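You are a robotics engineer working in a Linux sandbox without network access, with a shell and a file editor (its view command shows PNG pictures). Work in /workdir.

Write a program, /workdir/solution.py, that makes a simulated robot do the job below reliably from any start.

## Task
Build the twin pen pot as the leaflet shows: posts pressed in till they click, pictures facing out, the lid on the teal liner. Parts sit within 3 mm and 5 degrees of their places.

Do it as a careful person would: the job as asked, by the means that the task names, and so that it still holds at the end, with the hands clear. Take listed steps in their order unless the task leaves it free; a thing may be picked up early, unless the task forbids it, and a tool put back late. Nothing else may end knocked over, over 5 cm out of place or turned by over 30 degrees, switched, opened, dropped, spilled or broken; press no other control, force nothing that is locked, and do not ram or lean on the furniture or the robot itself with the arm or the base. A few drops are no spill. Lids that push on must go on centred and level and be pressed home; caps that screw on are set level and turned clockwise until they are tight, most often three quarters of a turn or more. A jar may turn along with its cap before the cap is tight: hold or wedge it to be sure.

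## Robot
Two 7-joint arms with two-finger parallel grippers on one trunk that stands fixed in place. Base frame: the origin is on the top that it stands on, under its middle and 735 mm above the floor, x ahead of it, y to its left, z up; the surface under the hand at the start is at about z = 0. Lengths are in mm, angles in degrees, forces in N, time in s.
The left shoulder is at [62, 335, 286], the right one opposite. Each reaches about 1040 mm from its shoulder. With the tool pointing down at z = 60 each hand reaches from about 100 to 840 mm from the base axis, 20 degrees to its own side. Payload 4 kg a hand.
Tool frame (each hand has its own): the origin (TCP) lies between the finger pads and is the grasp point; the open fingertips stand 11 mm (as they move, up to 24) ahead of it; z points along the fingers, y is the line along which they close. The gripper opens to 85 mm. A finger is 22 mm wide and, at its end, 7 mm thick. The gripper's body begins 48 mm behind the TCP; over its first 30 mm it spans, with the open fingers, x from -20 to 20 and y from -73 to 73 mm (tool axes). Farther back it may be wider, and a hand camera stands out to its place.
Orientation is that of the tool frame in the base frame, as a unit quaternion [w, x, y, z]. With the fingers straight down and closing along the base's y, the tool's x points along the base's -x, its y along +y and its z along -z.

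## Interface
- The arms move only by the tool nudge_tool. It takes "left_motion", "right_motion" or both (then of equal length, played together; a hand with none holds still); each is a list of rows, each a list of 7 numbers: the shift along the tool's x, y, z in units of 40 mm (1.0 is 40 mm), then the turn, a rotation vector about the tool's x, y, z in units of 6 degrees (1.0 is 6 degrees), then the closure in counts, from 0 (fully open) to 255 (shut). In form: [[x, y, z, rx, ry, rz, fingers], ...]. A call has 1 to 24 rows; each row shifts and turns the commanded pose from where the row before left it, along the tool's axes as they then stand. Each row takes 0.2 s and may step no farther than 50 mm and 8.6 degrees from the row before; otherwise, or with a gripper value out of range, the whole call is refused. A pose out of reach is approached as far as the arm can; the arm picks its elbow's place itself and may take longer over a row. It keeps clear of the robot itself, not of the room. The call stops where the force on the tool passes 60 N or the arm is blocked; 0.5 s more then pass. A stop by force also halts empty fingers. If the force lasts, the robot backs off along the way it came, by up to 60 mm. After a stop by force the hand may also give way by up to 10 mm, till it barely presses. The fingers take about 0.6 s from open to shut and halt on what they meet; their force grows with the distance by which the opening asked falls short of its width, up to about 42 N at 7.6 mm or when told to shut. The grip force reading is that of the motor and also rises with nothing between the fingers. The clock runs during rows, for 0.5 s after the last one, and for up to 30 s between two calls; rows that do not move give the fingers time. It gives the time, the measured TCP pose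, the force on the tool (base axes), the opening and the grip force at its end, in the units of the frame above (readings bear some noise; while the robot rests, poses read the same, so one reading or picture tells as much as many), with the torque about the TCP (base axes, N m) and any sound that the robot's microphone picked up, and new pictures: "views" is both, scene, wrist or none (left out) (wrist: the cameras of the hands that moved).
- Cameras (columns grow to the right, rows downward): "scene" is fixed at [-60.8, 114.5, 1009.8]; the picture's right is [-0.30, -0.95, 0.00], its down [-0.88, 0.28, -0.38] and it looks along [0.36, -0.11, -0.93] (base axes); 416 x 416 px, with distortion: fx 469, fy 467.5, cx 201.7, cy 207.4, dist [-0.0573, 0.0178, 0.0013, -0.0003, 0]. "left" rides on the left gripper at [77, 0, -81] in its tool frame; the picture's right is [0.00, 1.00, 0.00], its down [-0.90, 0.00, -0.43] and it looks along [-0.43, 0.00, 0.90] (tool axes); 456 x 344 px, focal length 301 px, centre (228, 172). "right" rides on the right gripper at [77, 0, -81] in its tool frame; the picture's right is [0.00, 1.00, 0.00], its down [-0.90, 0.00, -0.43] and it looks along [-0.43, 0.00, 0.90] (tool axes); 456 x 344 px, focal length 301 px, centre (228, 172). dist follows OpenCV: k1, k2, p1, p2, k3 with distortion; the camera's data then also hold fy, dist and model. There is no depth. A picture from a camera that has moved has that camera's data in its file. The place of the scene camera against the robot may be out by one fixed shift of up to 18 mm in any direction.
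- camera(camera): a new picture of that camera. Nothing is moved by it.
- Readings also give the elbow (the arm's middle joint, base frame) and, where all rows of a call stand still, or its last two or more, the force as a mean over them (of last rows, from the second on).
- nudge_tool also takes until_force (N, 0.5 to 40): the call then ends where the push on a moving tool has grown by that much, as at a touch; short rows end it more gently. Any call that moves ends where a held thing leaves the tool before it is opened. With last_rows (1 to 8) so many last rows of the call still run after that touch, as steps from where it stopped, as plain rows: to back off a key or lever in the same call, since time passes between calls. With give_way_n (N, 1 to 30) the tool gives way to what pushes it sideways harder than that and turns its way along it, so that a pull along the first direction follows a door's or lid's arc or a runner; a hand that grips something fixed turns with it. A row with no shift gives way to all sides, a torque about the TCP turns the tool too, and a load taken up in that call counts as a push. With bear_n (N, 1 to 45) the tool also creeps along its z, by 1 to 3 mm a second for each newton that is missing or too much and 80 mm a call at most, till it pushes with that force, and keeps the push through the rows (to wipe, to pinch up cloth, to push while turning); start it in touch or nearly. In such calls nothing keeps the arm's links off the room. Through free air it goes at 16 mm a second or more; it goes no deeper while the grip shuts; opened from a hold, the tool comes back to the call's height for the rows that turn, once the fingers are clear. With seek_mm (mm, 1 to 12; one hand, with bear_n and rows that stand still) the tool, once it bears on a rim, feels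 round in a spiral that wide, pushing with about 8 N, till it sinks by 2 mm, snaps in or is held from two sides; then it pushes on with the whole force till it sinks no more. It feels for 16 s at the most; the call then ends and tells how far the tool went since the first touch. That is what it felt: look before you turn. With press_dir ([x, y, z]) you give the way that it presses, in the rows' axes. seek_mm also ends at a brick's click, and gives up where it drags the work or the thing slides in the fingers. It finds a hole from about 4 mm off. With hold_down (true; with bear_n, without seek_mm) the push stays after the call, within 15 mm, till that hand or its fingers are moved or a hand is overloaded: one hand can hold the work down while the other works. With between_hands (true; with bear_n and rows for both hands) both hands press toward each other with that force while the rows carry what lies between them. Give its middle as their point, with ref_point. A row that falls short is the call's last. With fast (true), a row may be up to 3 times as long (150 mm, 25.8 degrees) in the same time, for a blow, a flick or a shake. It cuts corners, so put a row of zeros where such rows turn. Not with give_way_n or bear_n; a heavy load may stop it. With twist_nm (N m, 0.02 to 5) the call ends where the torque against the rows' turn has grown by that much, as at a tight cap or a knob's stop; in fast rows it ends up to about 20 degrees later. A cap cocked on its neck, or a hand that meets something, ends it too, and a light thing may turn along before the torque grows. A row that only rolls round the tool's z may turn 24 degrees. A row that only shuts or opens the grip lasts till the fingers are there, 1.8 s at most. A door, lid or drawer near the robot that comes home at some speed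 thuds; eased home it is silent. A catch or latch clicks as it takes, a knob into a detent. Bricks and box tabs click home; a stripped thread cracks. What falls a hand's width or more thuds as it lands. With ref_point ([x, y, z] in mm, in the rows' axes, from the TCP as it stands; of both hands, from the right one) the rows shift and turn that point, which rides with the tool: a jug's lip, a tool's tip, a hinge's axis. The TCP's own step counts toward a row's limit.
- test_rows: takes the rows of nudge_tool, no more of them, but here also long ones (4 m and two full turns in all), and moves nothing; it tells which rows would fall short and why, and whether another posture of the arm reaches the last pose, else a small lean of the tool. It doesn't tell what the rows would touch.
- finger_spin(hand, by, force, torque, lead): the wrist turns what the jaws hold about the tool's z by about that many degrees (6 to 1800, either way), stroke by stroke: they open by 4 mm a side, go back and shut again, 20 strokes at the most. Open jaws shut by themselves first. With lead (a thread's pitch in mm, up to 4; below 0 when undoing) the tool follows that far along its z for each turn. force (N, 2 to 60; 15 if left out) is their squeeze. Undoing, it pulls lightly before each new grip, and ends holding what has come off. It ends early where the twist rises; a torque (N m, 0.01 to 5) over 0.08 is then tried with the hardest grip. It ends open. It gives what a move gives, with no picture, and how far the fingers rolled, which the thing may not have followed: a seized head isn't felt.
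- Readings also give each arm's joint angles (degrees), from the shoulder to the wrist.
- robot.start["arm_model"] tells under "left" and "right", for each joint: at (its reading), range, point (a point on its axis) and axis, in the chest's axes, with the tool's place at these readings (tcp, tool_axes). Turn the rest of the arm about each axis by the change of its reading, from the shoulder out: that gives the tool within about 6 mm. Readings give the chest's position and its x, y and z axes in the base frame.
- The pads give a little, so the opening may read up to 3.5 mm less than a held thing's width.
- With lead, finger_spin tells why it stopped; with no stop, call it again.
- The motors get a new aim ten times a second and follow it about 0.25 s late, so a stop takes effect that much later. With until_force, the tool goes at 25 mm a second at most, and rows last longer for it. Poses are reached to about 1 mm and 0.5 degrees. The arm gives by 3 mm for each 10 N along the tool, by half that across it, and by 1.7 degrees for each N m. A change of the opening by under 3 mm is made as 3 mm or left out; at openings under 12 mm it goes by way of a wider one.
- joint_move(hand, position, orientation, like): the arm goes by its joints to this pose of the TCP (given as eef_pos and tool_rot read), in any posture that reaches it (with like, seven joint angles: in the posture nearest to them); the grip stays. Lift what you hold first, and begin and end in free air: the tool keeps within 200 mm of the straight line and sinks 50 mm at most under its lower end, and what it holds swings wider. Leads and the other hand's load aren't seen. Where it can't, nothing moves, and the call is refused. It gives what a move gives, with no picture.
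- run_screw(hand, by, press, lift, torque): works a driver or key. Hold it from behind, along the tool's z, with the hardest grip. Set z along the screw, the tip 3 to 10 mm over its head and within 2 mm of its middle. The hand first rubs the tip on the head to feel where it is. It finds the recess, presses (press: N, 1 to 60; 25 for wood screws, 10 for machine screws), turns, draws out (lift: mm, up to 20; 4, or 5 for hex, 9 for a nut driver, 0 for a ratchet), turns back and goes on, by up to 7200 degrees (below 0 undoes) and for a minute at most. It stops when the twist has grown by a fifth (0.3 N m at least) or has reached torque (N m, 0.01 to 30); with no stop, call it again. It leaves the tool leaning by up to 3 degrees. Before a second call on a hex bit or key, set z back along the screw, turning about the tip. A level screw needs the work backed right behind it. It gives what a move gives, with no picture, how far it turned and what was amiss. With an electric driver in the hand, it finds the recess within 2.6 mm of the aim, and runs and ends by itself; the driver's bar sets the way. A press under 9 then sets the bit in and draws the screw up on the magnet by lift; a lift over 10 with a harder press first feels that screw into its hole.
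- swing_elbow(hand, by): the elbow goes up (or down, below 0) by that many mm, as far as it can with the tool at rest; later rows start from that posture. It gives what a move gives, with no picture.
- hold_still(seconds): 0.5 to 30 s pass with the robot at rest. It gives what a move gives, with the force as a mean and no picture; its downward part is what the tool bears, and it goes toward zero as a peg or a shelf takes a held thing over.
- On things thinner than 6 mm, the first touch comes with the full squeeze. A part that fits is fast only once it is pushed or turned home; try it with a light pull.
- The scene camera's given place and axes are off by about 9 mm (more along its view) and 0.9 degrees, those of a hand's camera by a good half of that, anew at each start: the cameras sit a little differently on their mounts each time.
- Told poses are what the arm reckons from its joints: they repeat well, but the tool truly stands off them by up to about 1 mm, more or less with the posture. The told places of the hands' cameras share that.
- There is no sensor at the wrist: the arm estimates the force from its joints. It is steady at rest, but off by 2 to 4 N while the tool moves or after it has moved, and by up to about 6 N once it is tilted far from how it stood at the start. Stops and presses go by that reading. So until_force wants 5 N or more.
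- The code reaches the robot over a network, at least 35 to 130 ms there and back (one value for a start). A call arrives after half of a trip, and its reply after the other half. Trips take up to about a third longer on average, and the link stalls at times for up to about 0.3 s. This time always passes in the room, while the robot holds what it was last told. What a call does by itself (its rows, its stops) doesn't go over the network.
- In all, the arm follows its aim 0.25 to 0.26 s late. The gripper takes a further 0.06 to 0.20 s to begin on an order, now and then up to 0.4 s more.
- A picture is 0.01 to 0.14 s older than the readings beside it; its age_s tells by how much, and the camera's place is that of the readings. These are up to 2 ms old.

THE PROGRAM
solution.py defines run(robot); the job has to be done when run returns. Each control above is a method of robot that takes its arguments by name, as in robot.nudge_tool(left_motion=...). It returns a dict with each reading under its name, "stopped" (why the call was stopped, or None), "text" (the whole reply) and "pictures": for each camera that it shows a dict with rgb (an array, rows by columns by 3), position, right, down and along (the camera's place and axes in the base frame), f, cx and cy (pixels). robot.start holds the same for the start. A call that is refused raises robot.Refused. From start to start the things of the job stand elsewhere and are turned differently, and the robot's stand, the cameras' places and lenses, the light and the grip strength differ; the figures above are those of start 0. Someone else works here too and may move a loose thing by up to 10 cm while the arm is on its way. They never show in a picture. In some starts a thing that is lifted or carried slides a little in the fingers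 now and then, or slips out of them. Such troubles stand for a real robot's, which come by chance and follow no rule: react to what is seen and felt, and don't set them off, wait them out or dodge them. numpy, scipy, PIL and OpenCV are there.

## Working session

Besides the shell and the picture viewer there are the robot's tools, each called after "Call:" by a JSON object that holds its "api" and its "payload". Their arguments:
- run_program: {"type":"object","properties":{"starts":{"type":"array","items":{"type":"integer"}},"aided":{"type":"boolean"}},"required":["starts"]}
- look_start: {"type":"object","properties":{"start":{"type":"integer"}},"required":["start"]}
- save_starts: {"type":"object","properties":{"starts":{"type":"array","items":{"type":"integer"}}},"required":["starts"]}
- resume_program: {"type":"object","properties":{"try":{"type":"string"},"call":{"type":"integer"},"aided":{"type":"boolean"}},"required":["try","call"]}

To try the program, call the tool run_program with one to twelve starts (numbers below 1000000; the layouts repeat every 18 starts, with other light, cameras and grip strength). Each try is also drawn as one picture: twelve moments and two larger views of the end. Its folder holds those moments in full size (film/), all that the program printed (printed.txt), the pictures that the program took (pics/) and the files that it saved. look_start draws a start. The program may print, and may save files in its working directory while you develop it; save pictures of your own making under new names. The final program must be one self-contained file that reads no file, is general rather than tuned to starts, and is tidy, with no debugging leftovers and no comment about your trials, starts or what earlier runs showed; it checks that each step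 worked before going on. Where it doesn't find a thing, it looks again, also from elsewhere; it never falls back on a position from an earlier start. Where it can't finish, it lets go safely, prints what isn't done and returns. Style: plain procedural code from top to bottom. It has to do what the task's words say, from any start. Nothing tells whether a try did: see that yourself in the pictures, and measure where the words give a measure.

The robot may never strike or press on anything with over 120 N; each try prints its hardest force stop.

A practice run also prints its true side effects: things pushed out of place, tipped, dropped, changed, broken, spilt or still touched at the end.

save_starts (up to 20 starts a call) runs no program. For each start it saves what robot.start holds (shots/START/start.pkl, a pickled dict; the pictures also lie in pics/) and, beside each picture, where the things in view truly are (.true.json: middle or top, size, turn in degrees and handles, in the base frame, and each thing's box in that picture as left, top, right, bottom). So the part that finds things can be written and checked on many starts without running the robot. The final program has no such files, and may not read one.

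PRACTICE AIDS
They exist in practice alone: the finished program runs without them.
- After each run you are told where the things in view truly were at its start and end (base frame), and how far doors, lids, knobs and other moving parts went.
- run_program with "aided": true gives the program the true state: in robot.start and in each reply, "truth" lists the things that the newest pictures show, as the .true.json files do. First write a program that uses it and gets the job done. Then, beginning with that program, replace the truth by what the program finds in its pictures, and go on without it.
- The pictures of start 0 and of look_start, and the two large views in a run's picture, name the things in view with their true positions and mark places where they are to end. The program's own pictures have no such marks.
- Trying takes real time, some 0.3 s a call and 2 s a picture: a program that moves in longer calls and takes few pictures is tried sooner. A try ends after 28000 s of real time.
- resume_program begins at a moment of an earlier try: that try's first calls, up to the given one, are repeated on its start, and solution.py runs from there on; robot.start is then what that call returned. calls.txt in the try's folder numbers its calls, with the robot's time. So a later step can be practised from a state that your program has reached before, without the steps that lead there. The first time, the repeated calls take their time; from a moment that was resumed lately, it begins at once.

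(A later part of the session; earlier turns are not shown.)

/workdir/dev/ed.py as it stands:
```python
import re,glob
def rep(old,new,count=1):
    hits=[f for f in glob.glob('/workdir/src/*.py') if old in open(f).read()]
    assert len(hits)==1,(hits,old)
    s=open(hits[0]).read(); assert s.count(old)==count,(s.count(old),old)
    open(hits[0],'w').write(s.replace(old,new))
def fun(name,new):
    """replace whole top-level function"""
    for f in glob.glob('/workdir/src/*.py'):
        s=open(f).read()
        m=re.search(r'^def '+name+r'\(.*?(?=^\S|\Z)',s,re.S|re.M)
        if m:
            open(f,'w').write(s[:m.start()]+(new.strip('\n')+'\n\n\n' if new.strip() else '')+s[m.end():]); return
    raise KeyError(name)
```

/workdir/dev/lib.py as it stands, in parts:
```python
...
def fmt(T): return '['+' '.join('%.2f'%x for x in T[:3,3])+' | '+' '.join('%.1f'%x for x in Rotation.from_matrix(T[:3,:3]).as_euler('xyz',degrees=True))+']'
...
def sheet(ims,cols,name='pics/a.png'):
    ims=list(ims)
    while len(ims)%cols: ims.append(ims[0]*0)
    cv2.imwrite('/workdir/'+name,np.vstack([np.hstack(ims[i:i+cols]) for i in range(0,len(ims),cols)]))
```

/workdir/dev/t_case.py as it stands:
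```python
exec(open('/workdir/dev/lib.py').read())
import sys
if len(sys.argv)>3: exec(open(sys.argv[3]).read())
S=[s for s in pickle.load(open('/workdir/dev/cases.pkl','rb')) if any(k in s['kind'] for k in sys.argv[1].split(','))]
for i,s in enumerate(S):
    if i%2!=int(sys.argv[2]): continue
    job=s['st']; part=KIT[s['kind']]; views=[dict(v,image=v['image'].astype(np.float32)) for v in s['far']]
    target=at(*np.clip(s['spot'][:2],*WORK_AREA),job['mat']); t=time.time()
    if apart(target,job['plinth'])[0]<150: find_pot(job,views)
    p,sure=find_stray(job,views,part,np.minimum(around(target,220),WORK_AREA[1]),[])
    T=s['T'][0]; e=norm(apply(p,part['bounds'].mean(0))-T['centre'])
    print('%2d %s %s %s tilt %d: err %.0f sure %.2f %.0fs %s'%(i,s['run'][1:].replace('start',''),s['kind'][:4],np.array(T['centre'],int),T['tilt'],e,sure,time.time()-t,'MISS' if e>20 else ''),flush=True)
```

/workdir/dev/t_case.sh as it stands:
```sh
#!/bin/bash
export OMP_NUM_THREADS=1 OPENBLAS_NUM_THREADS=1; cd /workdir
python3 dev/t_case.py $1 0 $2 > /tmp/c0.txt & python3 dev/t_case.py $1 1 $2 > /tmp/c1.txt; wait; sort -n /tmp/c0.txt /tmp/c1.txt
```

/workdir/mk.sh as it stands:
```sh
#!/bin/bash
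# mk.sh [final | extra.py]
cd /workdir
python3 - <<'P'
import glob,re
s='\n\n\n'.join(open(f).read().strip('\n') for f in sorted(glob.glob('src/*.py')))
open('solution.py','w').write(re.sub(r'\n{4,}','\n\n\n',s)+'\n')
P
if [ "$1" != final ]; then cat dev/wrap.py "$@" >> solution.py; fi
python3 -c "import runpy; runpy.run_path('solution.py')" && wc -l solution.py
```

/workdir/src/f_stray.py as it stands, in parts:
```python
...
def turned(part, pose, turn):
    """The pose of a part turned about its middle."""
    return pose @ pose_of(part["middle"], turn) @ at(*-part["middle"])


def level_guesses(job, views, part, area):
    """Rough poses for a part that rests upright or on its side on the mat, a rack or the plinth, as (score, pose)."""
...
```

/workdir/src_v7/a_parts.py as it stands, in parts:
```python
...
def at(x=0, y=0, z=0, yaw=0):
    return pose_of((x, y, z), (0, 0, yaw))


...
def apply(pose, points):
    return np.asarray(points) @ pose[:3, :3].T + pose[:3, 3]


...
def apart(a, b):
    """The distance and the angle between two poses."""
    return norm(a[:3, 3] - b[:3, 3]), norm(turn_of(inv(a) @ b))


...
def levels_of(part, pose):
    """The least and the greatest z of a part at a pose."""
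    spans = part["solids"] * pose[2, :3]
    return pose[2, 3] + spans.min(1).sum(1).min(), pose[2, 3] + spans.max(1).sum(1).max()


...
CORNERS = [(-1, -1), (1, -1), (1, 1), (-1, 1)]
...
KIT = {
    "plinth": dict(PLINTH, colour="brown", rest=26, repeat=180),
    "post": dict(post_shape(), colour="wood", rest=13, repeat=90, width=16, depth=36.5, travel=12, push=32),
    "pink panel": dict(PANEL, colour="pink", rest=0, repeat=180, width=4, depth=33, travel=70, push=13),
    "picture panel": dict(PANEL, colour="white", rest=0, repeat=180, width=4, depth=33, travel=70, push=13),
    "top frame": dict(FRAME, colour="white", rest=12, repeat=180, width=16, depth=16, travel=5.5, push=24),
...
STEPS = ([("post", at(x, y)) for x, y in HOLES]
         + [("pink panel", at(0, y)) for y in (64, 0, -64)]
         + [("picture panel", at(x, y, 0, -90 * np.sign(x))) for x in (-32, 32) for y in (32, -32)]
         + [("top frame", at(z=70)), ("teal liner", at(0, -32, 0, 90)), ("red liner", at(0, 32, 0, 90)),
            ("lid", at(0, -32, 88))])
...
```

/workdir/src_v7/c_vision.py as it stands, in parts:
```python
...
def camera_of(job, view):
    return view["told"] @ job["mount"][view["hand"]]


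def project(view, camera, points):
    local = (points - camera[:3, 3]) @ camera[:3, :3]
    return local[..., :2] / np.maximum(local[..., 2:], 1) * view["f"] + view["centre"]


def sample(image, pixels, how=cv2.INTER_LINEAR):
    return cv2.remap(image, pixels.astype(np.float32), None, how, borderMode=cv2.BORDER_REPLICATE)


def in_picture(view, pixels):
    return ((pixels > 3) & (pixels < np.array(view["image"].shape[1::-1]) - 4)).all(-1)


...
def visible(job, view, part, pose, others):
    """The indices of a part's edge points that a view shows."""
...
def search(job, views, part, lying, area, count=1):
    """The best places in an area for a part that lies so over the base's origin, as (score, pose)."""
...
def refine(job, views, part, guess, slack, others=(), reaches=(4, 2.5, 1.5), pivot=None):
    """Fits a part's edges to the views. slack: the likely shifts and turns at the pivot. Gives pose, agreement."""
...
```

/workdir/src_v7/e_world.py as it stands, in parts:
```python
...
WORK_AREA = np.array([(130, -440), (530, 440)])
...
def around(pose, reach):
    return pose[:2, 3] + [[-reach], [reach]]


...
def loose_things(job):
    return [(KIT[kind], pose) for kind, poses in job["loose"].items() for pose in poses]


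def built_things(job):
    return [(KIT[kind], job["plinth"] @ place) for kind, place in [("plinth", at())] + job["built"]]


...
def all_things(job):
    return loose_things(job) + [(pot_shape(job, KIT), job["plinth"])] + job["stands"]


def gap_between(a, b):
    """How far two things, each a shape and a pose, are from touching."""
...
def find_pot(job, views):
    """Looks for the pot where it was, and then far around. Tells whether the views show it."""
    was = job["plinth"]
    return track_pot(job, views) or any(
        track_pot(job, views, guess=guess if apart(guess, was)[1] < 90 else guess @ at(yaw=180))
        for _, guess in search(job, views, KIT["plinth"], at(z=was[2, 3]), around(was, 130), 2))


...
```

```bash
cd /workdir && cat > /tmp/t.py <<'E'
exec(open('/workdir/dev/lib.py').read())
S=[s for s in pickle.load(open('/workdir/dev/cases.pkl','rb')) if 'picture' in s['kind']]
for i in (24,23,2):
    s=S[i]; job=s['st']; part=KIT[s['kind']]; views=[dict(v,image=v['image'].astype(np.float32)) for v in s['far']]
    target=at(*np.clip(s['spot'][:2],*WORK_AREA),job['mat']); print(i,fmt(job['plinth']),apart(target,job['plinth'])[0],len(job['built']),[fmt(p) for p in job['loose'][s['kind']]])
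    if apart(target,job['plinth'])[0]<150: print(find_pot(job,views),fmt(job['plinth']))
    area=np.minimum(around(target,220),WORK_AREA[1]); things=all_things(job)
    known = np.array([apply(pose, thing["middle"]) for thing, pose in loose_things(job) + built_things(job)])
    for sc,g in level_guesses(job,views,part,area):
        p,sh=refine(job,views,part,g,[3,3,3,5,5,5],things,pivot=g@at(*part['middle']))
        if sh>0.55: print('  %.2f %.2f'%(sc,sh),fmt(p),'known %.0f'%norm(known-apply(p,part['middle']),axis=1).min(),'gap %.1f'%min(gap_between((part,p),t) for t in things),[len(visible(job,v,part,p,things)) for v in views])
E
python3 /tmp/t.py
```

```text
24 [311.19 96.13 35.67 | 0.0 0.0 0.3] 212.4426138465764 11 ['[384.00 -170.00 9.83 | 0.0 0.0 90.0]']
  0.82 0.94 [384.83 -170.85 9.40 | 0.2 0.2 89.7] known 1 gap -6.0 [92, 70, 70, 47]
  0.56 0.74 [268.16 57.73 19.12 | -1.9 3.6 94.7] known 21 gap -8.8 [38, 0, 0, 0]
  0.83 0.90 [278.50 65.95 34.11 | -0.2 -1.7 90.3] known 2 gap -2.4 [13, 1, 0, 0]
  0.77 0.92 [276.74 127.27 37.34 | 2.2 1.9 91.6] known 2 gap -2.4 [46, 27, 0, 0]
  0.73 0.90 [224.35 130.23 37.73 | -88.7 83.9 -173.5] known 61 gap 50.0 [20, 2, 0, 0]
  0.60 0.61 [385.08 -198.64 50.82 | -161.5 88.5 -71.3] known 8 gap -1.3 [133, 108, 133, 88]
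  0.57 0.77 [267.26 35.73 63.84 | -167.0 88.4 -75.8] known 16 gap -1.2 [45, 0, 0, 0]
23 [310.08 95.36 35.22 | 0.0 0.0 0.5] 164.1890764031303 9 ['[324.00 -170.00 9.83 | 0.0 0.0 90.0]', '[444.00 -170.00 9.83 | 0.0 0.0 90.0]', '[384.00 -170.00 9.83 | 0.0 0.0 90.0]']
  0.84 0.93 [325.56 -170.91 8.86 | -0.4 0.4 89.6] known 2 gap -5.8 [47, 44, 67, 70, 92]
  0.83 0.86 [384.69 -169.99 8.93 | 0.2 -0.4 89.2] known 1 gap -5.9 [37, 42, 67, 70, 69]
  0.81 0.95 [445.48 -170.30 9.00 | -0.4 -0.2 89.5] known 2 gap -5.9 [41, 44, 44, 70, 69]
  0.67 0.65 [323.25 -129.43 49.66 | -57.5 88.7 -146.2] known 8 gap -1.0 [118, 100, 115, 117, 113]
  0.66 0.60 [385.12 -199.80 51.02 | -163.2 86.4 -73.8] known 7 gap -2.2 [64, 83, 114, 114, 107]
  0.64 0.65 [445.31 -197.55 50.12 | -25.0 88.8 65.6] known 10 gap -1.5 [91, 88, 88, 134, 100]
2 [310.34 99.35 34.04 | -0.0 0.0 0.6] 170.74962363191278 11 ['[325.00 -170.00 8.28 | 0.0 0.0 90.0]']
  0.82 0.90 [323.55 -169.79 8.29 | 1.1 0.3 89.7] known 1 gap -5.6 [58, 81, 82, 104, 104]
  0.66 0.60 [274.53 157.35 17.18 | -2.9 1.5 88.3] known 19 gap -12.0 [9, 0, 0, 0, 59]
  0.88 0.95 [277.67 67.70 34.56 | 0.6 -0.7 89.9] known 1 gap -0.9 [45, 47, 52, 35, 63]
  0.82 0.91 [277.35 131.61 34.79 | 0.7 -0.6 90.0] known 1 gap -0.7 [44, 18, 16, 0, 39]
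  0.57 0.80 [274.16 184.41 62.44 | 80.3 85.1 -8.7] known 15 gap -2.0 [10, 0, 0, 0, 45]
```

```bash
cd /workdir && python3 - <<'E'
exec(open('dev/ed.py').read())
fun('level_guesses','''
def level_guesses(job, views, part, area):
    """Rough poses, shown by three views or more, for a part that rests square on the mat, a rack or the plinth."""
    guesses = []
    for angle, rise in ((0, 0), (0, 12), (0, 26), (90, 0), (90, 26)):
        square = turned(part, at(), (0, angle, 0))
        lying = at(z=job["mat"] + rise - levels_of(part, square)[0]) @ square
        for score, pose in search(job, views, part, lying, area, 7):
            middle = apply(pose, part["middle"])
            if score > 0.5 and sum(in_picture(view, project(view, camera_of(job, view), middle)) for view in views) > 2:
                guesses.append((score, pose))
    return guesses
''')
E
./mk.sh final; (dev/t_case.sh picture,pink > /tmp/all1.txt; dev/t_case.sh lid,frame,liner,post > /tmp/all2.txt; echo done > /tmp/all3.txt) > /dev/null 2>&1 &
sleep 575
```

```text
1560 solution.py
```

```bash
cd /workdir; for i in $(seq 57); do [ -f /tmp/all3.txt ] && break; sleep 10; done; wc -l /tmp/all[12].txt; awk '$NF=="MISS" || $(NF-1)<0.8 || $(NF-3)>3' /tmp/all1.txt /tmp/all2.txt
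```

```text
  47 /tmp/all1.txt
  42 /tmp/all2.txt
  89 total
 5 18_1 pict [277  62 130] tilt 11: err 246 sure 0.62 15s MISS
15 19_11 pink [488  72  11] tilt 90: err 2 sure 0.70 18s 
32 20_30 pict [ 16 113   2] tilt 90: err 119 sure 0.00 20s MISS
43 20_36 pict [226 -74  11] tilt 90: err 5 sure 0.90 35s 
 2 18_1 post [278  34  68] tilt 0: err 6 sure 0.64 17s 
 9 18_4 lid [311  67 132] tilt 10: err 342 sure 0.00 17s MISS
16 18_8 lid [316  67 132] tilt 9: err 347 sure 0.00 16s MISS
17 18_9 red  [360 201 241] tilt 2: err 85 sure 0.25 44s MISS
18 19_11 lid [314  62 128] tilt 0: err 246 sure 0.62 17s MISS
19 19_13 post [311 228  30] tilt 90: err 7 sure 0.69 18s 
25 19_27 lid [182 -60  13] tilt 141: err 10 sure 0.87 16s 
26 19_29 lid [313  66 132] tilt 9: err 344 sure 0.00 15s MISS
31 19_9 lid [309  61 135] tilt 0: err 247 sure 0.64 17s MISS
33 20_34 lid [311  63 128] tilt 0: err 340 sure 0.00 17s MISS
36 20_36 post [332 204  17] tilt 90: err 4 sure 0.81 17s 
40 20_36 lid [286 -28  21] tilt 0: err 4 sure 0.80 16s 
```

```bash
cd /workdir && rm -rf src_v8 && cp -r src src_v8 && ./mk.sh final && python3 dev/lint.py; grep -n 'print\|open(\|pickle\|truth\|TODO' solution.py; sed -n '/^def hand_over/,/^# ------/p' solution.py | head -24; head -c 900 runs/020_start38/calls.txt; ls runs/020_start38/pics | head -4; ls runs/020_start38/pics | wc -l
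```

```text
1560 solution.py
unused globals set()
long [863]
1523:            print("Not sure: a post is down in its hole, but no click was heard")
1557:        print(f"Not done: {trouble}. Still to set in:", ", ".join(kind for kind, _ in STEPS[len(job["built"]):]))
def hand_over(job, load, place):
    """Passes a part that is held by its side to the other hand, which takes it by its top. Gives the new load."""
    giver, taker, kind, part = load["hand"], other_hand(load["hand"]), load["kind"], load["part"]
    for _ in range(3):
        meeting = plan_meeting(job, load)
        if not meeting or not holds(job, load):
            break
        park(job, taker)
        way = inv(meeting[0] @ load["grasp"]) @ meeting[1]
        views = [look(job, giver, over_top(job, giver, meeting[0]))]
        if not holds(job, load):
            break
        load["grasp"] = grasp_seen(job, views, load)
        pose, fingers = views[0]["tool"] @ load["grasp"], [(hand_shape(load["width"]), views[0]["tool"])]
        job["closure"][taker] = closure_for(part["width"] + 14)
        aside = at(*meeting[0][:3, 2] * 75 * (kind == "picture panel"))
        views.append(look(job, taker, [aside @ pose @ way @ at(z=-back) for back in (140, 70)]))
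        upright = picture_forward(job, views, pose) if kind == "picture panel" else pose
        if "liner" in kind and not looks_hollow(job, views[1], pose, fingers):
            upright = turned(part, pose, (0, 180, 0))
        load["grasp"] = inv(views[0]["tool"]) @ upright
        if apart(upright, pose)[1] > 90:
            move(job, taker, [job["aim"][taker] @ at(z=-70)])
            continue
1 15.0 s joint_move
2 19.2 s joint_move
3 21.8 s nudge_tool
4 24.8 s nudge_tool
5 27.0 s nudge_tool
6 42.6 s nudge_tool
7 48.6 s nudge_tool
8 54.7 s nudge_tool
9 60.6 s nudge_tool
10 68.0 s nudge_tool
11 70.6 s nudge_tool
12 73.6 s nudge_tool
13 75.8 s nudge_tool
14 91.3 s nudge_tool
15 97.2 s nudge_tool
16 103.6 s nudge_tool
17 110.1 s nudge_tool
18 134.2 s nudge_tool
19 135.2 s nudge_tool
20 137.8 s nudge_tool
21 138.8 s nudge_tool
22 140.2 s nudge_tool
23 143.8 s nudge_tool
24 149.8 s nudge_tool
25 152.4 s nudge_tool
26 157.1 s nudge_tool
27 160.3 s nudge_tool
28 161.1 s nudge_tool
29 162.9 s nudge_tool
30 164.4 s nudge_tool
31 165.8 s nudge_tool
32 170.5 s nudge_tool
33 171.8 s nudge_tool
34 174.6 s nudge_tool
35 175.8 s nudge_tool
36 177.2 s nudge_tool
37 181.0 s nudge_tool
38 187.1 s nudge_tool
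39 188.3 s nudge_tool
40 190.9 s nudge_tool
41 195.7 s nudge_tool
42 199.1 s nudge_tool
000_left.json
000_left.png
000_right.json
000_right.png
268
```

Call:
{"api": "run_program", "payload": {"starts": [40,41,42,43,44,45,46,47,48,49]}}

```text
start 40: the program ran to its end; ended at 827 s after 306 calls; force stops 0; side effects: none; picture: runs/021_start40/film.png
truly, at the start (base frame, mm): pen pot plinth middle [310.0, 98.0, 22.0], turned -90.0 degrees; picture panel middle [445.0, -170.0, 44.0], turned -90.0 degrees; picture panel middle [385.0, -170.0, 44.0], turned -90.0 degrees; picture panel middle [325.0, -170.0, 44.0], turned -90.0 degrees; picture panel middle [265.0, -170.0, 44.0], turned -90.0 degrees; pink panel middle [445.0, -262.0, 44.0], turned -90.0 degrees; pink panel middle [385.0, -262.0, 44.0], turned -90.0 degrees; pink panel middle [325.0, -262.0, 44.0], turned -90.0 degrees; white top frame middle [435.0, 255.0, 24.0], turned -90.0 degrees; red liner middle [435.0, 124.0, 53.0], turned -90.0 degrees; teal liner middle [435.0, 44.0, 53.0], turned -90.0 degrees; liner lid middle [255.0, -262.0, 21.0], turned -90.0 degrees; grooved post middle [280.0, 232.0, 54.0], turned -90.0 degrees; grooved post middle [280.0, 280.0, 54.0], turned -90.0 degrees; grooved post middle [280.0, 328.0, 54.0], turned -90.0 degrees; grooved post middle [335.0, 232.0, 54.0], turned -90.0 degrees
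truly, at the end (base frame, mm): pen pot plinth middle [311.0, 100.0, 22.0], turned -90.0 degrees; picture panel middle [279.0, 132.0, 70.0], turned -90.0 degrees; picture panel middle [279.0, 68.0, 70.0], turned -90.0 degrees; white top frame middle [311.0, 100.0, 108.0], turned -90.0 degrees; red liner middle [311.0, 132.0, 80.0], turned -91.0 degrees; teal liner middle [312.0, 68.0, 79.0], turned -91.0 degrees; liner lid middle [312.0, 68.0, 128.0], turned -90.0 degrees; grooved post middle [343.0, 36.0, 67.0], turned -90.0 degrees; grooved post middle [279.0, 36.0, 67.0], turned -90.0 degrees; grooved post middle [279.0, 164.0, 67.0], turned -90.0 degrees; grooved post middle [279.0, 100.0, 67.0], turned -90.0 degrees; grooved post middle [343.0, 100.0, 67.0], turned -91.0 degrees; orange t-shirt middle [261.0, 587.0, 38.0], its own corners (two of the hem, then the upper outer ends) [[188.0, 587.0, 1.0], [260.0, 601.0, 1.0], [314.0, 494.0, 1.0], [212.0, 672.0, 1.0]], the middle of its top edge [340.0, 578.0, 7.0], 19% lying open

start 41: the program ran to its end; ended at 884 s after 330 calls; force stops 0; side effects: none; picture: runs/021_start41/film.png
truly, at the start (base frame, mm): pen pot plinth middle [310.0, 98.0, 22.0], turned -90.0 degrees; picture panel middle [445.0, -170.0, 44.0], turned -90.0 degrees; picture panel middle [385.0, -170.0, 44.0], turned -90.0 degrees; picture panel middle [325.0, -170.0, 44.0], turned -90.0 degrees; picture panel middle [265.0, -170.0, 44.0], turned -90.0 degrees; pink panel middle [445.0, -262.0, 44.0], turned -90.0 degrees; pink panel middle [385.0, -262.0, 44.0], turned -90.0 degrees; pink panel middle [325.0, -262.0, 44.0], turned -90.0 degrees; white top frame middle [435.0, 255.0, 24.0], turned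 -90.0 degrees; red liner middle [435.0, 124.0, 53.0], turned -90.0 degrees; teal liner middle [435.0, 44.0, 53.0], turned -90.0 degrees; liner lid middle [255.0, -262.0, 21.0], turned -90.0 degrees; grooved post middle [280.0, 232.0, 54.0], turned -90.0 degrees; grooved post middle [280.0, 280.0, 54.0], turned -90.0 degrees; grooved post middle [280.0, 328.0, 54.0], turned -90.0 degrees; grooved post middle [335.0, 232.0, 54.0], turned -90.0 degrees
truly, at the end (base frame, mm): pen pot plinth middle [312.0, 99.0, 22.0], turned -90.0 degrees; picture panel middle [280.0, 131.0, 70.0], turned -90.0 degrees; picture panel middle [280.0, 66.0, 70.0], turned -90.0 degrees; picture panel middle [344.0, 67.0, 70.0], turned 90.0 degrees; picture panel middle [344.0, 131.0, 70.0], turned 90.0 degrees; white top frame middle [312.0, 99.0, 108.0], turned -90.0 degrees; red liner middle [313.0, 131.0, 79.0], turned -90.0 degrees; teal liner middle [313.0, 66.0, 79.0], turned -90.0 degrees; liner lid middle [313.0, 67.0, 128.0], turned -89.0 degrees; grooved post middle [280.0, 35.0, 67.0], turned -90.0 degrees; grooved post middle [344.0, 35.0, 67.0], turned -90.0 degrees; grooved post middle [344.0, 99.0, 67.0], turned -90.0 degrees; grooved post middle [280.0, 163.0, 67.0], turned -90.0 degrees; grooved post middle [344.0, 163.0, 67.0], turned -90.0 degrees; grooved post middle [280.0, 99.0, 67.0], turned -90.0 degrees; orange t-shirt middle [261.0, 587.0, 38.0], its own corners (two of the hem, then the upper outer ends) [[188.0, 587.0, 1.0], [260.0, 601.0, 1.0], [314.0, 494.0, 1.0], [212.0, 672.0, 1.0]], the middle of its top edge [340.0, 578.0, 7.0], 19% lying open

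start 42: the program ran to its end; ended at 861 s after 320 calls; force stops 0; side effects: none; picture: runs/021_start42/film.png
truly, at the start (base frame, mm): pen pot plinth middle [310.0, 98.0, 22.0], turned -90.0 degrees; picture panel middle [445.0, -170.0, 44.0], turned -90.0 degrees; picture panel middle [385.0, -170.0, 44.0], turned -90.0 degrees; picture panel middle [325.0, -170.0, 44.0], turned -90.0 degrees; picture panel middle [265.0, -170.0, 44.0], turned -90.0 degrees; pink panel middle [445.0, -262.0, 44.0], turned -90.0 degrees; pink panel middle [385.0, -262.0, 44.0], turned -90.0 degrees; pink panel middle [325.0, -262.0, 44.0], turned -90.0 degrees; white top frame middle [435.0, 255.0, 24.0], turned -90.0 degrees; red liner middle [435.0, 124.0, 53.0], turned -90.0 degrees; teal liner middle [435.0, 44.0, 53.0], turned -90.0 degrees; liner lid middle [255.0, -262.0, 21.0], turned -90.0 degrees; grooved post middle [280.0, 232.0, 54.0], turned -90.0 degrees; grooved post middle [280.0, 280.0, 54.0], turned -90.0 degrees; grooved post middle [280.0, 328.0, 54.0], turned -90.0 degrees; grooved post middle [335.0, 232.0, 54.0], turned -90.0 degrees
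truly, at the end (base frame, mm): pen pot plinth middle [313.0, 96.0, 22.0], turned -90.0 degrees; picture panel middle [281.0, 129.0, 70.0], turned -90.0 degrees; picture panel middle [345.0, 128.0, 70.0], turned 90.0 degrees; picture panel middle [345.0, 64.0, 70.0], turned 90.0 degrees; picture panel middle [281.0, 65.0, 70.0], turned -90.0 degrees; white top frame middle [314.0, 97.0, 108.0], turned -91.0 degrees; red liner middle [315.0, 128.0, 79.0], turned 0.0 degrees; teal liner middle [314.0, 64.0, 79.0], turned -91.0 degrees; liner lid middle [314.0, 63.0, 128.0], turned -91.0 degrees; grooved post middle [281.0, 97.0, 67.0], turned -91.0 degrees; grooved post middle [280.0, 33.0, 67.0], turned -90.0 degrees; grooved post middle [344.0, 32.0, 67.0], turned -90.0 degrees; grooved post middle [281.0, 161.0, 67.0], turned -91.0 degrees; grooved post middle [345.0, 160.0, 67.0], turned -90.0 degrees; grooved post middle [345.0, 96.0, 67.0], turned -91.0 degrees; orange t-shirt middle [261.0, 587.0, 38.0], its own corners (two of the hem, then the upper outer ends) [[188.0, 587.0, 1.0], [260.0, 601.0, 1.0], [314.0, 494.0, 1.0], [212.0, 672.0, 1.0]], the middle of its top edge [340.0, 578.0, 7.0], 19% lying open

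start 43: the program ran to its end; ended at 1032 s after 375 calls; force stops 0; side effects: none; picture: runs/021_start43/film.png
truly, at the start (base frame, mm): pen pot plinth middle [310.0, 98.0, 22.0], turned -90.0 degrees; picture panel middle [445.0, -170.0, 44.0], turned -90.0 degrees; picture panel middle [385.0, -170.0, 44.0], turned -90.0 degrees; picture panel middle [325.0, -170.0, 44.0], turned -90.0 degrees; picture panel middle [265.0, -170.0, 44.0], turned -90.0 degrees; pink panel middle [445.0, -262.0, 44.0], turned -90.0 degrees; pink panel middle [385.0, -262.0, 44.0], turned -90.0 degrees; pink panel middle [325.0, -262.0, 44.0], turned -90.0 degrees; white top frame middle [435.0, 255.0, 24.0], turned -90.0 degrees; red liner middle [435.0, 124.0, 53.0], turned -90.0 degrees; teal liner middle [435.0, 44.0, 53.0], turned -90.0 degrees; liner lid middle [255.0, -262.0, 21.0], turned -90.0 degrees; grooved post middle [280.0, 232.0, 54.0], turned -90.0 degrees; grooved post middle [280.0, 280.0, 54.0], turned -90.0 degrees; grooved post middle [280.0, 328.0, 54.0], turned -90.0 degrees; grooved post middle [335.0, 232.0, 54.0], turned -90.0 degrees
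truly, at the end (base frame, mm): pen pot plinth middle [313.0, 99.0, 22.0], turned -91.0 degrees; picture panel middle [281.0, 131.0, 70.0], turned -90.0 degrees; picture panel middle [280.0, 67.0, 70.0], turned -90.0 degrees; picture panel middle [344.0, 67.0, 70.0], turned 90.0 degrees; picture panel middle [345.0, 131.0, 70.0], turned 89.0 degrees; white top frame middle [313.0, 99.0, 108.0], turned -91.0 degrees; red liner middle [314.0, 131.0, 79.0], turned -1.0 degrees; teal liner middle [313.0, 67.0, 79.0], turned -91.0 degrees; liner lid middle [313.0, 67.0, 128.0], turned -91.0 degrees; grooved post middle [281.0, 99.0, 67.0], turned -90.0 degrees; grooved post middle [280.0, 35.0, 67.0], turned -91.0 degrees; grooved post middle [344.0, 34.0, 67.0], turned -91.0 degrees; grooved post middle [281.0, 163.0, 67.0], turned -90.0 degrees; grooved post middle [345.0, 162.0, 67.0], turned -91.0 degrees; grooved post middle [345.0, 98.0, 67.0], turned -90.0 degrees; orange t-shirt middle [261.0, 587.0, 38.0], its own corners (two of the hem, then the upper outer ends) [[188.0, 587.0, 1.0], [260.0, 601.0, 1.0], [314.0, 494.0, 1.0], [212.0, 672.0, 1.0]], the middle of its top edge [340.0, 578.0, 7.0], 19% lying open

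start 44: the program ran to its end; ended at 848 s after 320 calls; force stops 0; side effects: none; picture: runs/021_start44/film.png
truly, at the start (base frame, mm): pen pot plinth middle [310.0, 98.0, 22.0], turned -90.0 degrees; picture panel middle [445.0, -170.0, 44.0], turned -90.0 degrees; picture panel middle [385.0, -170.0, 44.0], turned -90.0 degrees; picture panel middle [325.0, -170.0, 44.0], turned -90.0 degrees; picture panel middle [265.0, -170.0, 44.0], turned -90.0 degrees; pink panel middle [445.0, -262.0, 44.0], turned -90.0 degrees; pink panel middle [385.0, -262.0, 44.0], turned -90.0 degrees; pink panel middle [325.0, -262.0, 44.0], turned -90.0 degrees; white top frame middle [435.0, 255.0, 24.0], turned -90.0 degrees; red liner middle [435.0, 124.0, 53.0], turned -90.0 degrees; teal liner middle [435.0, 44.0, 53.0], turned -90.0 degrees; liner lid middle [255.0, -262.0, 21.0], turned -90.0 degrees; grooved post middle [280.0, 232.0, 54.0], turned -90.0 degrees; grooved post middle [280.0, 280.0, 54.0], turned -90.0 degrees; grooved post middle [280.0, 328.0, 54.0], turned -90.0 degrees; grooved post middle [335.0, 232.0, 54.0], turned -90.0 degrees
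truly, at the end (base frame, mm): pen pot plinth middle [312.0, 96.0, 22.0], turned -90.0 degrees; picture panel middle [344.0, 128.0, 70.0], turned 90.0 degrees; picture panel middle [344.0, 64.0, 70.0], turned 90.0 degrees; pink panel middle [312.0, 32.0, 70.0], turned 0.0 degrees; white top frame middle [312.0, 97.0, 108.0], turned -90.0 degrees; red liner middle [313.0, 128.0, 79.0], turned -90.0 degrees; teal liner middle [313.0, 64.0, 79.0], turned -90.0 degrees; liner lid middle [312.0, 64.0, 128.0], turned -90.0 degrees; grooved post middle [280.0, 32.0, 67.0], turned -89.0 degrees; grooved post middle [280.0, 96.0, 67.0], turned -89.0 degrees; grooved post middle [344.0, 32.0, 67.0], turned -90.0 degrees; grooved post middle [280.0, 160.0, 67.0], turned -89.0 degrees; grooved post middle [344.0, 96.0, 67.0], turned -90.0 degrees; grooved post middle [344.0, 160.0, 67.0], turned -90.0 degrees; orange t-shirt middle [261.0, 587.0, 38.0], its own corners (two of the hem, then the upper outer ends) [[188.0, 587.0, 1.0], [260.0, 601.0, 1.0], [314.0, 494.0, 1.0], [212.0, 672.0, 1.0]], the middle of its top edge [340.0, 578.0, 7.0], 19% lying open

start 45: the program ran to its end; ended at 902 s after 338 calls; force stops 0; side effects: none; picture: runs/021_start45/film.png
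truly, at the start (base frame, mm): pen pot plinth middle [310.0, 98.0, 22.0], turned -90.0 degrees; picture panel middle [445.0, -170.0, 44.0], turned -90.0 degrees; picture panel middle [385.0, -170.0, 44.0], turned -90.0 degrees; picture panel middle [325.0, -170.0, 44.0], turned -90.0 degrees; picture panel middle [265.0, -170.0, 44.0], turned -90.0 degrees; pink panel middle [445.0, -262.0, 44.0], turned -90.0 degrees; pink panel middle [385.0, -262.0, 44.0], turned -90.0 degrees; pink panel middle [325.0, -262.0, 44.0], turned -90.0 degrees; white top frame middle [435.0, 255.0, 24.0], turned -90.0 degrees; red liner middle [435.0, 124.0, 53.0], turned -90.0 degrees; teal liner middle [435.0, 44.0, 53.0], turned -90.0 degrees; liner lid middle [255.0, -262.0, 21.0], turned -90.0 degrees; grooved post middle [280.0, 232.0, 54.0], turned -90.0 degrees; grooved post middle [280.0, 280.0, 54.0], turned -90.0 degrees; grooved post middle [280.0, 328.0, 54.0], turned -90.0 degrees; grooved post middle [335.0, 232.0, 54.0], turned -90.0 degrees
truly, at the end (base frame, mm): pen pot plinth middle [313.0, 96.0, 22.0], turned -90.0 degrees; picture panel middle [281.0, 128.0, 70.0], turned -90.0 degrees; picture panel middle [281.0, 64.0, 70.0], turned -90.0 degrees; picture panel middle [345.0, 64.0, 70.0], turned 90.0 degrees; picture panel middle [345.0, 128.0, 70.0], turned 90.0 degrees; white top frame middle [313.0, 97.0, 108.0], turned -90.0 degrees; red liner middle [313.0, 128.0, 79.0], turned -90.0 degrees; teal liner middle [313.0, 64.0, 79.0], turned -90.0 degrees; liner lid middle [313.0, 65.0, 128.0], turned -90.0 degrees; grooved post middle [281.0, 96.0, 67.0], turned -90.0 degrees; grooved post middle [345.0, 96.0, 67.0], turned -89.0 degrees; grooved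 post middle [345.0, 32.0, 67.0], turned -89.0 degrees; grooved post middle [280.0, 160.0, 67.0], turned -89.0 degrees; grooved post middle [344.0, 160.0, 67.0], turned -90.0 degrees; grooved post middle [281.0, 32.0, 67.0], turned -89.0 degrees; orange t-shirt middle [261.0, 587.0, 38.0], its own corners (two of the hem, then the upper outer ends) [[188.0, 587.0, 1.0], [260.0, 601.0, 1.0], [314.0, 494.0, 1.0], [212.0, 672.0, 1.0]], the middle of its top edge [340.0, 578.0, 7.0], 19% lying open

start 46: the program ran to its end; ended at 909 s after 340 calls; force stops 0; side effects: none; picture: runs/021_start46/film.png
truly, at the start (base frame, mm): pen pot plinth middle [310.0, 98.0, 22.0], turned -90.0 degrees; picture panel middle [445.0, -170.0, 44.0], turned -90.0 degrees; picture panel middle [385.0, -170.0, 44.0], turned -90.0 degrees; picture panel middle [325.0, -170.0, 44.0], turned -90.0 degrees; picture panel middle [265.0, -170.0, 44.0], turned -90.0 degrees; pink panel middle [445.0, -262.0, 44.0], turned -90.0 degrees; pink panel middle [385.0, -262.0, 44.0], turned -90.0 degrees; pink panel middle [325.0, -262.0, 44.0], turned -90.0 degrees; white top frame middle [435.0, 255.0, 24.0], turned -90.0 degrees; red liner middle [435.0, 124.0, 53.0], turned -90.0 degrees; teal liner middle [435.0, 44.0, 53.0], turned -90.0 degrees; liner lid middle [255.0, -262.0, 21.0], turned -90.0 degrees; grooved post middle [280.0, 232.0, 54.0], turned -90.0 degrees; grooved post middle [280.0, 280.0, 54.0], turned -90.0 degrees; grooved post middle [280.0, 328.0, 54.0], turned -90.0 degrees; grooved post middle [335.0, 232.0, 54.0], turned -90.0 degrees
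truly, at the end (base frame, mm): pen pot plinth middle [312.0, 97.0, 22.0], turned -90.0 degrees; picture panel middle [280.0, 129.0, 70.0], turned -90.0 degrees; picture panel middle [280.0, 65.0, 70.0], turned -90.0 degrees; pink panel middle [311.0, 33.0, 70.0], turned 1.0 degrees; white top frame middle [312.0, 97.0, 108.0], turned -90.0 degrees; red liner middle [312.0, 128.0, 79.0], turned -90.0 degrees; teal liner middle [312.0, 64.0, 79.0], turned -90.0 degrees; liner lid middle [312.0, 64.0, 128.0], turned -90.0 degrees; grooved post middle [280.0, 97.0, 67.0], turned -90.0 degrees; grooved post middle [344.0, 97.0, 67.0], turned -90.0 degrees; grooved post middle [280.0, 161.0, 67.0], turned -90.0 degrees; grooved post middle [344.0, 33.0, 67.0], turned -90.0 degrees; grooved post middle [280.0, 33.0, 67.0], turned -90.0 degrees; orange t-shirt middle [261.0, 587.0, 38.0], its own corners (two of the hem, then the upper outer ends) [[188.0, 587.0, 1.0], [260.0, 601.0, 1.0], [314.0, 494.0, 1.0], [212.0, 672.0, 1.0]], the middle of its top edge [340.0, 578.0, 7.0], 19% lying open

start 47: the program ran to its end; ended at 839 s after 315 calls; force stops 0; side effects: none; picture: runs/021_start47/film.png
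truly, at the start (base frame, mm): pen pot plinth middle [310.0, 98.0, 22.0], turned -90.0 degrees; picture panel middle [445.0, -170.0, 44.0], turned -90.0 degrees; picture panel middle [385.0, -170.0, 44.0], turned -90.0 degrees; picture panel middle [325.0, -170.0, 44.0], turned -90.0 degrees; picture panel middle [265.0, -170.0, 44.0], turned -90.0 degrees; pink panel middle [445.0, -262.0, 44.0], turned -90.0 degrees; pink panel middle [385.0, -262.0, 44.0], turned -90.0 degrees; pink panel middle [325.0, -262.0, 44.0], turned -90.0 degrees; white top frame middle [435.0, 255.0, 24.0], turned -90.0 degrees; red liner middle [435.0, 124.0, 53.0], turned -90.0 degrees; teal liner middle [435.0, 44.0, 53.0], turned -90.0 degrees; liner lid middle [255.0, -262.0, 21.0], turned -90.0 degrees; grooved post middle [280.0, 232.0, 54.0], turned -90.0 degrees; grooved post middle [280.0, 280.0, 54.0], turned -90.0 degrees; grooved post middle [280.0, 328.0, 54.0], turned -90.0 degrees; grooved post middle [335.0, 232.0, 54.0], turned -90.0 degrees
truly, at the end (base frame, mm): pen pot plinth middle [311.0, 99.0, 22.0], turned -91.0 degrees; picture panel middle [280.0, 131.0, 70.0], turned -91.0 degrees; picture panel middle [278.0, 68.0, 70.0], turned -90.0 degrees; white top frame middle [311.0, 98.0, 108.0], turned -91.0 degrees; red liner middle [312.0, 130.0, 79.0], turned -91.0 degrees; teal liner middle [311.0, 66.0, 79.0], turned -91.0 degrees; liner lid middle [311.0, 66.0, 128.0], turned -91.0 degrees; grooved post middle [341.0, 34.0, 67.0], turned -91.0 degrees; grooved post middle [277.0, 35.0, 67.0], turned -92.0 degrees; grooved post middle [343.0, 98.0, 67.0], turned -92.0 degrees; grooved post middle [280.0, 163.0, 67.0], turned -91.0 degrees; grooved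 post middle [279.0, 99.0, 67.0], turned -91.0 degrees

start 48: the program ran to its end; ended at 1033 s after 391 calls; force stops 0; side effects: none; picture: runs/021_start48/film.png
truly, at the start (base frame, mm): pen pot plinth middle [310.0, 98.0, 22.0], turned -90.0 degrees; picture panel middle [445.0, -170.0, 44.0], turned -90.0 degrees; picture panel middle [385.0, -170.0, 44.0], turned -90.0 degrees; picture panel middle [325.0, -170.0, 44.0], turned -90.0 degrees; picture panel middle [265.0, -170.0, 44.0], turned -90.0 degrees; pink panel middle [445.0, -262.0, 44.0], turned -90.0 degrees; pink panel middle [385.0, -262.0, 44.0], turned -90.0 degrees; pink panel middle [325.0, -262.0, 44.0], turned -90.0 degrees; white top frame middle [435.0, 255.0, 24.0], turned -90.0 degrees; red liner middle [435.0, 124.0, 53.0], turned -90.0 degrees; teal liner middle [435.0, 44.0, 53.0], turned -90.0 degrees; liner lid middle [255.0, -262.0, 21.0], turned -90.0 degrees; grooved post middle [280.0, 232.0, 54.0], turned -90.0 degrees; grooved post middle [280.0, 280.0, 54.0], turned -90.0 degrees; grooved post middle [280.0, 328.0, 54.0], turned -90.0 degrees; grooved post middle [335.0, 232.0, 54.0], turned -90.0 degrees
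truly, at the end (base frame, mm): pen pot plinth middle [313.0, 94.0, 22.0], turned -91.0 degrees; picture panel middle [281.0, 127.0, 70.0], turned -91.0 degrees; picture panel middle [280.0, 62.0, 70.0], turned -91.0 degrees; pink panel middle [312.0, 30.0, 70.0], turned -1.0 degrees; white top frame middle [313.0, 94.0, 108.0], turned -91.0 degrees; red liner middle [314.0, 126.0, 79.0], turned -91.0 degrees; teal liner middle [313.0, 62.0, 79.0], turned -91.0 degrees; liner lid middle [313.0, 61.0, 128.0], turned 89.0 degrees; grooved post middle [281.0, 94.0, 67.0], turned -92.0 degrees; grooved post middle [282.0, 158.0, 67.0], turned -91.0 degrees; grooved post middle [344.0, 29.0, 67.0], turned -91.0 degrees; grooved post middle [280.0, 30.0, 67.0], turned -90.0 degrees; orange t-shirt middle [261.0, 587.0, 38.0], its own corners (two of the hem, then the upper outer ends) [[188.0, 587.0, 1.0], [260.0, 601.0, 1.0], [314.0, 494.0, 1.0], [212.0, 672.0, 1.0]], the middle of its top edge [340.0, 578.0, 7.0], 19% lying open

start 49: the program ran to its end; ended at 892 s after 348 calls; force stops 0; side effects: none; picture: runs/021_start49/film.png
truly, at the start (base frame, mm): pen pot plinth middle [310.0, 98.0, 22.0], turned -90.0 degrees; picture panel middle [445.0, -170.0, 44.0], turned -90.0 degrees; picture panel middle [385.0, -170.0, 44.0], turned -90.0 degrees; picture panel middle [325.0, -170.0, 44.0], turned -90.0 degrees; picture panel middle [265.0, -170.0, 44.0], turned -90.0 degrees; pink panel middle [445.0, -262.0, 44.0], turned -90.0 degrees; pink panel middle [385.0, -262.0, 44.0], turned -90.0 degrees; pink panel middle [325.0, -262.0, 44.0], turned -90.0 degrees; white top frame middle [435.0, 255.0, 24.0], turned -90.0 degrees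; red liner middle [435.0, 124.0, 53.0], turned -90.0 degrees; teal liner middle [435.0, 44.0, 53.0], turned -90.0 degrees; liner lid middle [255.0, -262.0, 21.0], turned -90.0 degrees; grooved post middle [280.0, 232.0, 54.0], turned -90.0 degrees; grooved post middle [280.0, 280.0, 54.0], turned -90.0 degrees; grooved post middle [280.0, 328.0, 54.0], turned -90.0 degrees; grooved post middle [335.0, 232.0, 54.0], turned -90.0 degrees
truly, at the end (base frame, mm): pen pot plinth middle [313.0, 95.0, 22.0], turned -90.0 degrees; picture panel middle [281.0, 127.0, 70.0], turned -90.0 degrees; picture panel middle [281.0, 63.0, 70.0], turned -90.0 degrees; white top frame middle [312.0, 95.0, 108.0], turned -90.0 degrees; red liner middle [313.0, 126.0, 79.0], turned 180.0 degrees; teal liner middle [313.0, 62.0, 79.0], turned -90.0 degrees; liner lid middle [313.0, 62.0, 128.0], turned -90.0 degrees; grooved post middle [345.0, 31.0, 67.0], turned -90.0 degrees; grooved post middle [281.0, 159.0, 67.0], turned -90.0 degrees; grooved post middle [281.0, 95.0, 67.0], turned -89.0 degrees; grooved post middle [281.0, 31.0, 67.0], turned -89.0 degrees; orange t-shirt middle [261.0, 587.0, 38.0], its own corners (two of the hem, then the upper outer ends) [[188.0, 587.0, 1.0], [260.0, 601.0, 1.0], [314.0, 494.0, 1.0], [212.0, 672.0, 1.0]], the middle of its top edge [340.0, 578.0, 7.0], 19% lying open
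```

```bash
cd /workdir; wc -c runs/021_*/printed.txt | head -11; cmp solution.py runs/021_start40/solution.py && echo same; ls runs/021_start40/pics | tail -6; cat runs/021_start40/pics/$(ls runs/021_start40/pics | grep json | tail -1); echo; for r in runs/021_*; do echo $r $(ls $r/pics/*.png | wc -l) $(awk '{d=$2-p; p=$2; if (d>12 && $1>18) printf "#%d:%.0fs ",$1,d}' $r/calls.txt); done
```

```text
0 runs/021_start40/printed.txt
0 runs/021_start41/printed.txt
0 runs/021_start42/printed.txt
0 runs/021_start43/printed.txt
0 runs/021_start44/printed.txt
0 runs/021_start45/printed.txt
0 runs/021_start46/printed.txt
0 runs/021_start47/printed.txt
0 runs/021_start48/printed.txt
0 runs/021_start49/printed.txt
0 total
same
342_left.json
342_left.png
345_left.json
345_left.png
351_left.json
351_left.png
{"position": [309.0, 11.9, 312.9], "right": [-0.9999, -0.0018, -0.0104], "down": [-0.0048, 0.9546, 0.2979], "along": [0.0094, 0.2979, -0.9546], "f": 301.3, "cx": 228.0, "cy": 172.0, "age_s": 0.024}
runs/021_start40 106
runs/021_start41 107
runs/021_start42 106
runs/021_start43 134 #257:25s
runs/021_start44 111
runs/021_start45 110
runs/021_start46 111
runs/021_start47 106
runs/021_start48 126 #373:18s
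runs/021_start49 113
```

```bash
cd /workdir && cat > dev/faces2.py <<'E'
"""faces2.py RUN.. : outer faces of the picture panels from pics/ alone, and the pot before the liners"""
exec(open('/workdir/dev/lib.py').read())
import sys,json
rows=[]
for run in sys.argv[1:]:
    V=[]
    for f in sorted(glob.glob(f'runs/{run}/pics/*.json')):
        if 'scene' in f or 'true' in f: continue
        j=json.load(open(f)); T=at(*j['position']); T[:3,:3]=np.array([j['right'],j['down'],j['along']]).T
        V.append(dict(file=f[:-4]+'png',cam=T,f=j['f'],centre=np.array([j['cx'],j['cy']]),image=np.zeros((344,456,3))))
    row=[]
    for i in range(9,13):
        P=at(312,97,35)@STEPS[i][1]; g=apply(P,[[(x,2,z) for x in np.linspace(33,-33,66)] for z in np.linspace(90,-15,105)])
        def good(v):
            s=apply(inv(P),v['cam'][:3,3])-(0,0,35); px=project(v,v['cam'],apply(P,(0,0,35)))
            return s[1]/norm(s)>0.3 and norm(s)<330 and in_picture(v,px) and px[1]<240
        v=[v for v in V if good(v)][-1]
        im=sample(cv2.imread(v['file']).astype(np.float32),project(v,v['cam'],g))
        row.append(np.pad(np.clip(im*125/(im.mean()+1),0,255).astype(np.uint8),((14,2),(2,2),(0,0))))
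    im=np.pad(np.hstack(row),((0,0),(0,14),(0,0))); cv2.putText(im,run,(4,11),0,.4,(0,255,255),1); rows.append(im)
sheet(rows,4)
E
python3 dev/faces2.py $(ls runs | grep ^021)
```

```text
(no output)
```

View /workdir/pics/a.png

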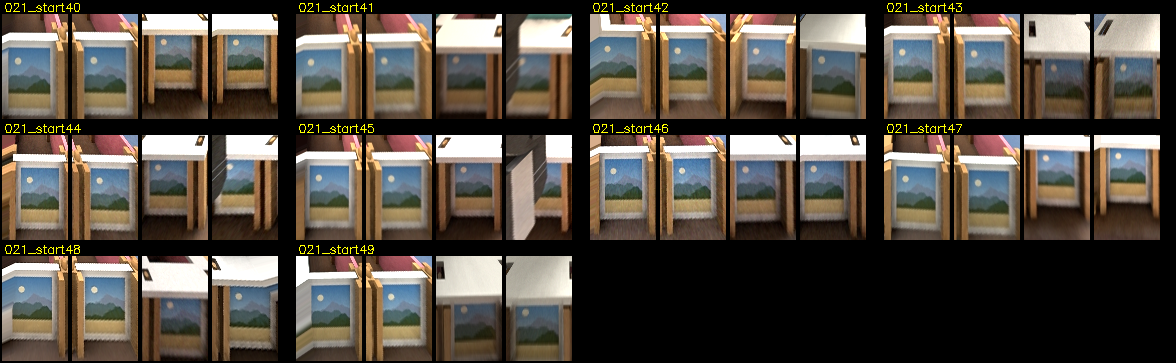

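```bash
cd /workdir && cat > /tmp/t.py <<'E'
exec(open('/workdir/dev/lib.py').read())
import json,os
ims=[]
for run in [r for r in sorted(os.listdir('runs')) if r[:3]=='021']:
    V=[]
    for f in sorted(glob.glob(f'runs/{run}/pics/*.json')):
        if 'scene' in f: continue
        j=json.load(open(f)); T=at(*j['position']); T[:3,:3]=np.array([j['right'],j['down'],j['along']]).T
        V.append(dict(file=f[:-4]+'png',cam=T,f=j['f'],centre=np.array([j['cx'],j['cy']]),image=np.zeros((344,456,3))))
    P=at(312,97,35)@STEPS[9][1]
    def good(v):
        s=apply(inv(P),v['cam'][:3,3])-(0,0,35); px=project(v,v['cam'],apply(P,(0,0,35)))
        return s[1]/norm(s)>0.3 and norm(s)<330 and in_picture(v,px) and px[1]<240
    v=[v for v in V if good(v)][-1]
    g=np.array([[(312+x,97+y,104) for y in np.linspace(100,-100,220)] for x in np.linspace(55,-55,120)])
    im=np.clip(sample(cv2.imread(v['file']).astype(np.float32),project(v,v['cam'],g))*1.2,0,255).astype(np.uint8); cv2.putText(im,run,(4,11),0,.4,(0,255,255),1); ims.append(im)
sheet(ims,5)
E
python3 /tmp/t.py; ls runs/021_start43/pics | grep png | tr '\n' ' ' | sed 's/.png//g; s/_left/l/g; s/_right/r/g' | cut -c300-620; echo; ls runs/021_start48/pics | grep png | tr '\n' ' ' | sed 's/.png//g; s/_left/l/g; s/_right/r/g' | cut -c480-; ls runs/021_start43/film runs/021_start48/film | tr '\n' ' '; sed -n '246,260p' runs/021_start43/calls.txt | tr '\n' ' '
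```

```text
 200r 201l 203r 204l 205r 206l 207r 209l 216r 217r 222r 224l 226r 227l 242r 243r 244r 249r 250l 252r 254l 261r 262r 263r 268r 270l 272r 273l 280r 283l 285l 291l 294r 295r 296r 297r 298r 300r 301r 302r 303r 306l 311l 313r 314r 322r 325l 327r 328l 335r 336r 337r 344r 345l 347r 348l 349r 350l 357r 359l 365l 367l 373l 374l 

 345l 350l 353l 359l 360l 365l 367l 377l 378l 383l 385l 396l 397l 402l 404l 405l 406l 407l 417r 418r 419r 420r 421r 422r 423r 424r 425r 426r 432r 434r 440r 
runs/021_start43/film: 00_0s.png 01_42s.png 02_91s.png 03_134s.png 04_171s.png 05_240s.png 06_303s.png 07_432s.png 08_541s.png 09_674s.png 10_937s.png 11_1032s.png  runs/021_start48/film: 00_0s.png 01_42s.png 02_91s.png 03_133s.png 04_193s.png 05_241s.png 06_340s.png 07_422s.png 08_585s.png 09_728s.png 10_946s.png 11_1033s.png 246 681.5 s nudge_tool 247 682.8 s nudge_tool 248 686.4 s nudge_tool 249 687.1 s nudge_tool 250 688.3 s nudge_tool 251 692.6 s nudge_tool 252 696.8 s nudge_tool 253 700.0 s nudge_tool 254 703.1 s nudge_tool 255 706.3 s nudge_tool 256 709.5 s nudge_tool 257 734.9 s nudge_tool 258 738.1 s nudge_tool 259 741.3 s nudge_tool 260 744.5 s nudge_tool 
```

View /workdir/pics/a.png

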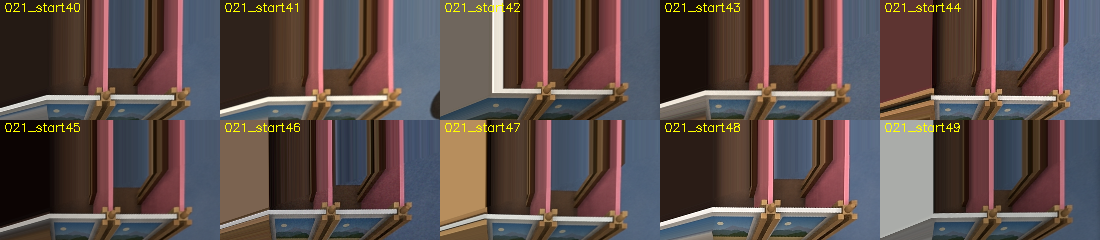

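```bash
cd /workdir && python3 - <<'E'
s=open('/tmp/t.py').read()
s=s.replace("v=[v for v in V if good(v)][-1]","k=[k for k,v in enumerate(V) if good(v)][-1]; v=[v for v in V[k:] if in_picture(v,project(v,v['cam'],np.array([(312+36*a,97+72*b,104) for a,b in CORNERS]))).all() and norm(v['cam'][:3,3]-(312,97,104))>300][0]")
s+='''
top=cv2.imread('pics/a.png'); ims=[]
for run,ns in (('43','285_left 291_left 295_right 301_right 313_right'),('48','402_left 404_left 406_left 418_right 423_right')):
    for n in ns.split():
        im=cv2.resize(cv2.imread(f'runs/021_start{run}/pics/{n}.png'),(300,226)); cv2.putText(im,run+' '+n,(4,14),0,.45,(0,255,255),1); ims.append(im)
sheet(ims,5); b=cv2.imread('pics/a.png'); cv2.imwrite('pics/a.png',np.vstack([np.pad(top,((0,0),(0,400),(0,0))),b]))
'''
exec(s)
E
```

```text
(no output)
```

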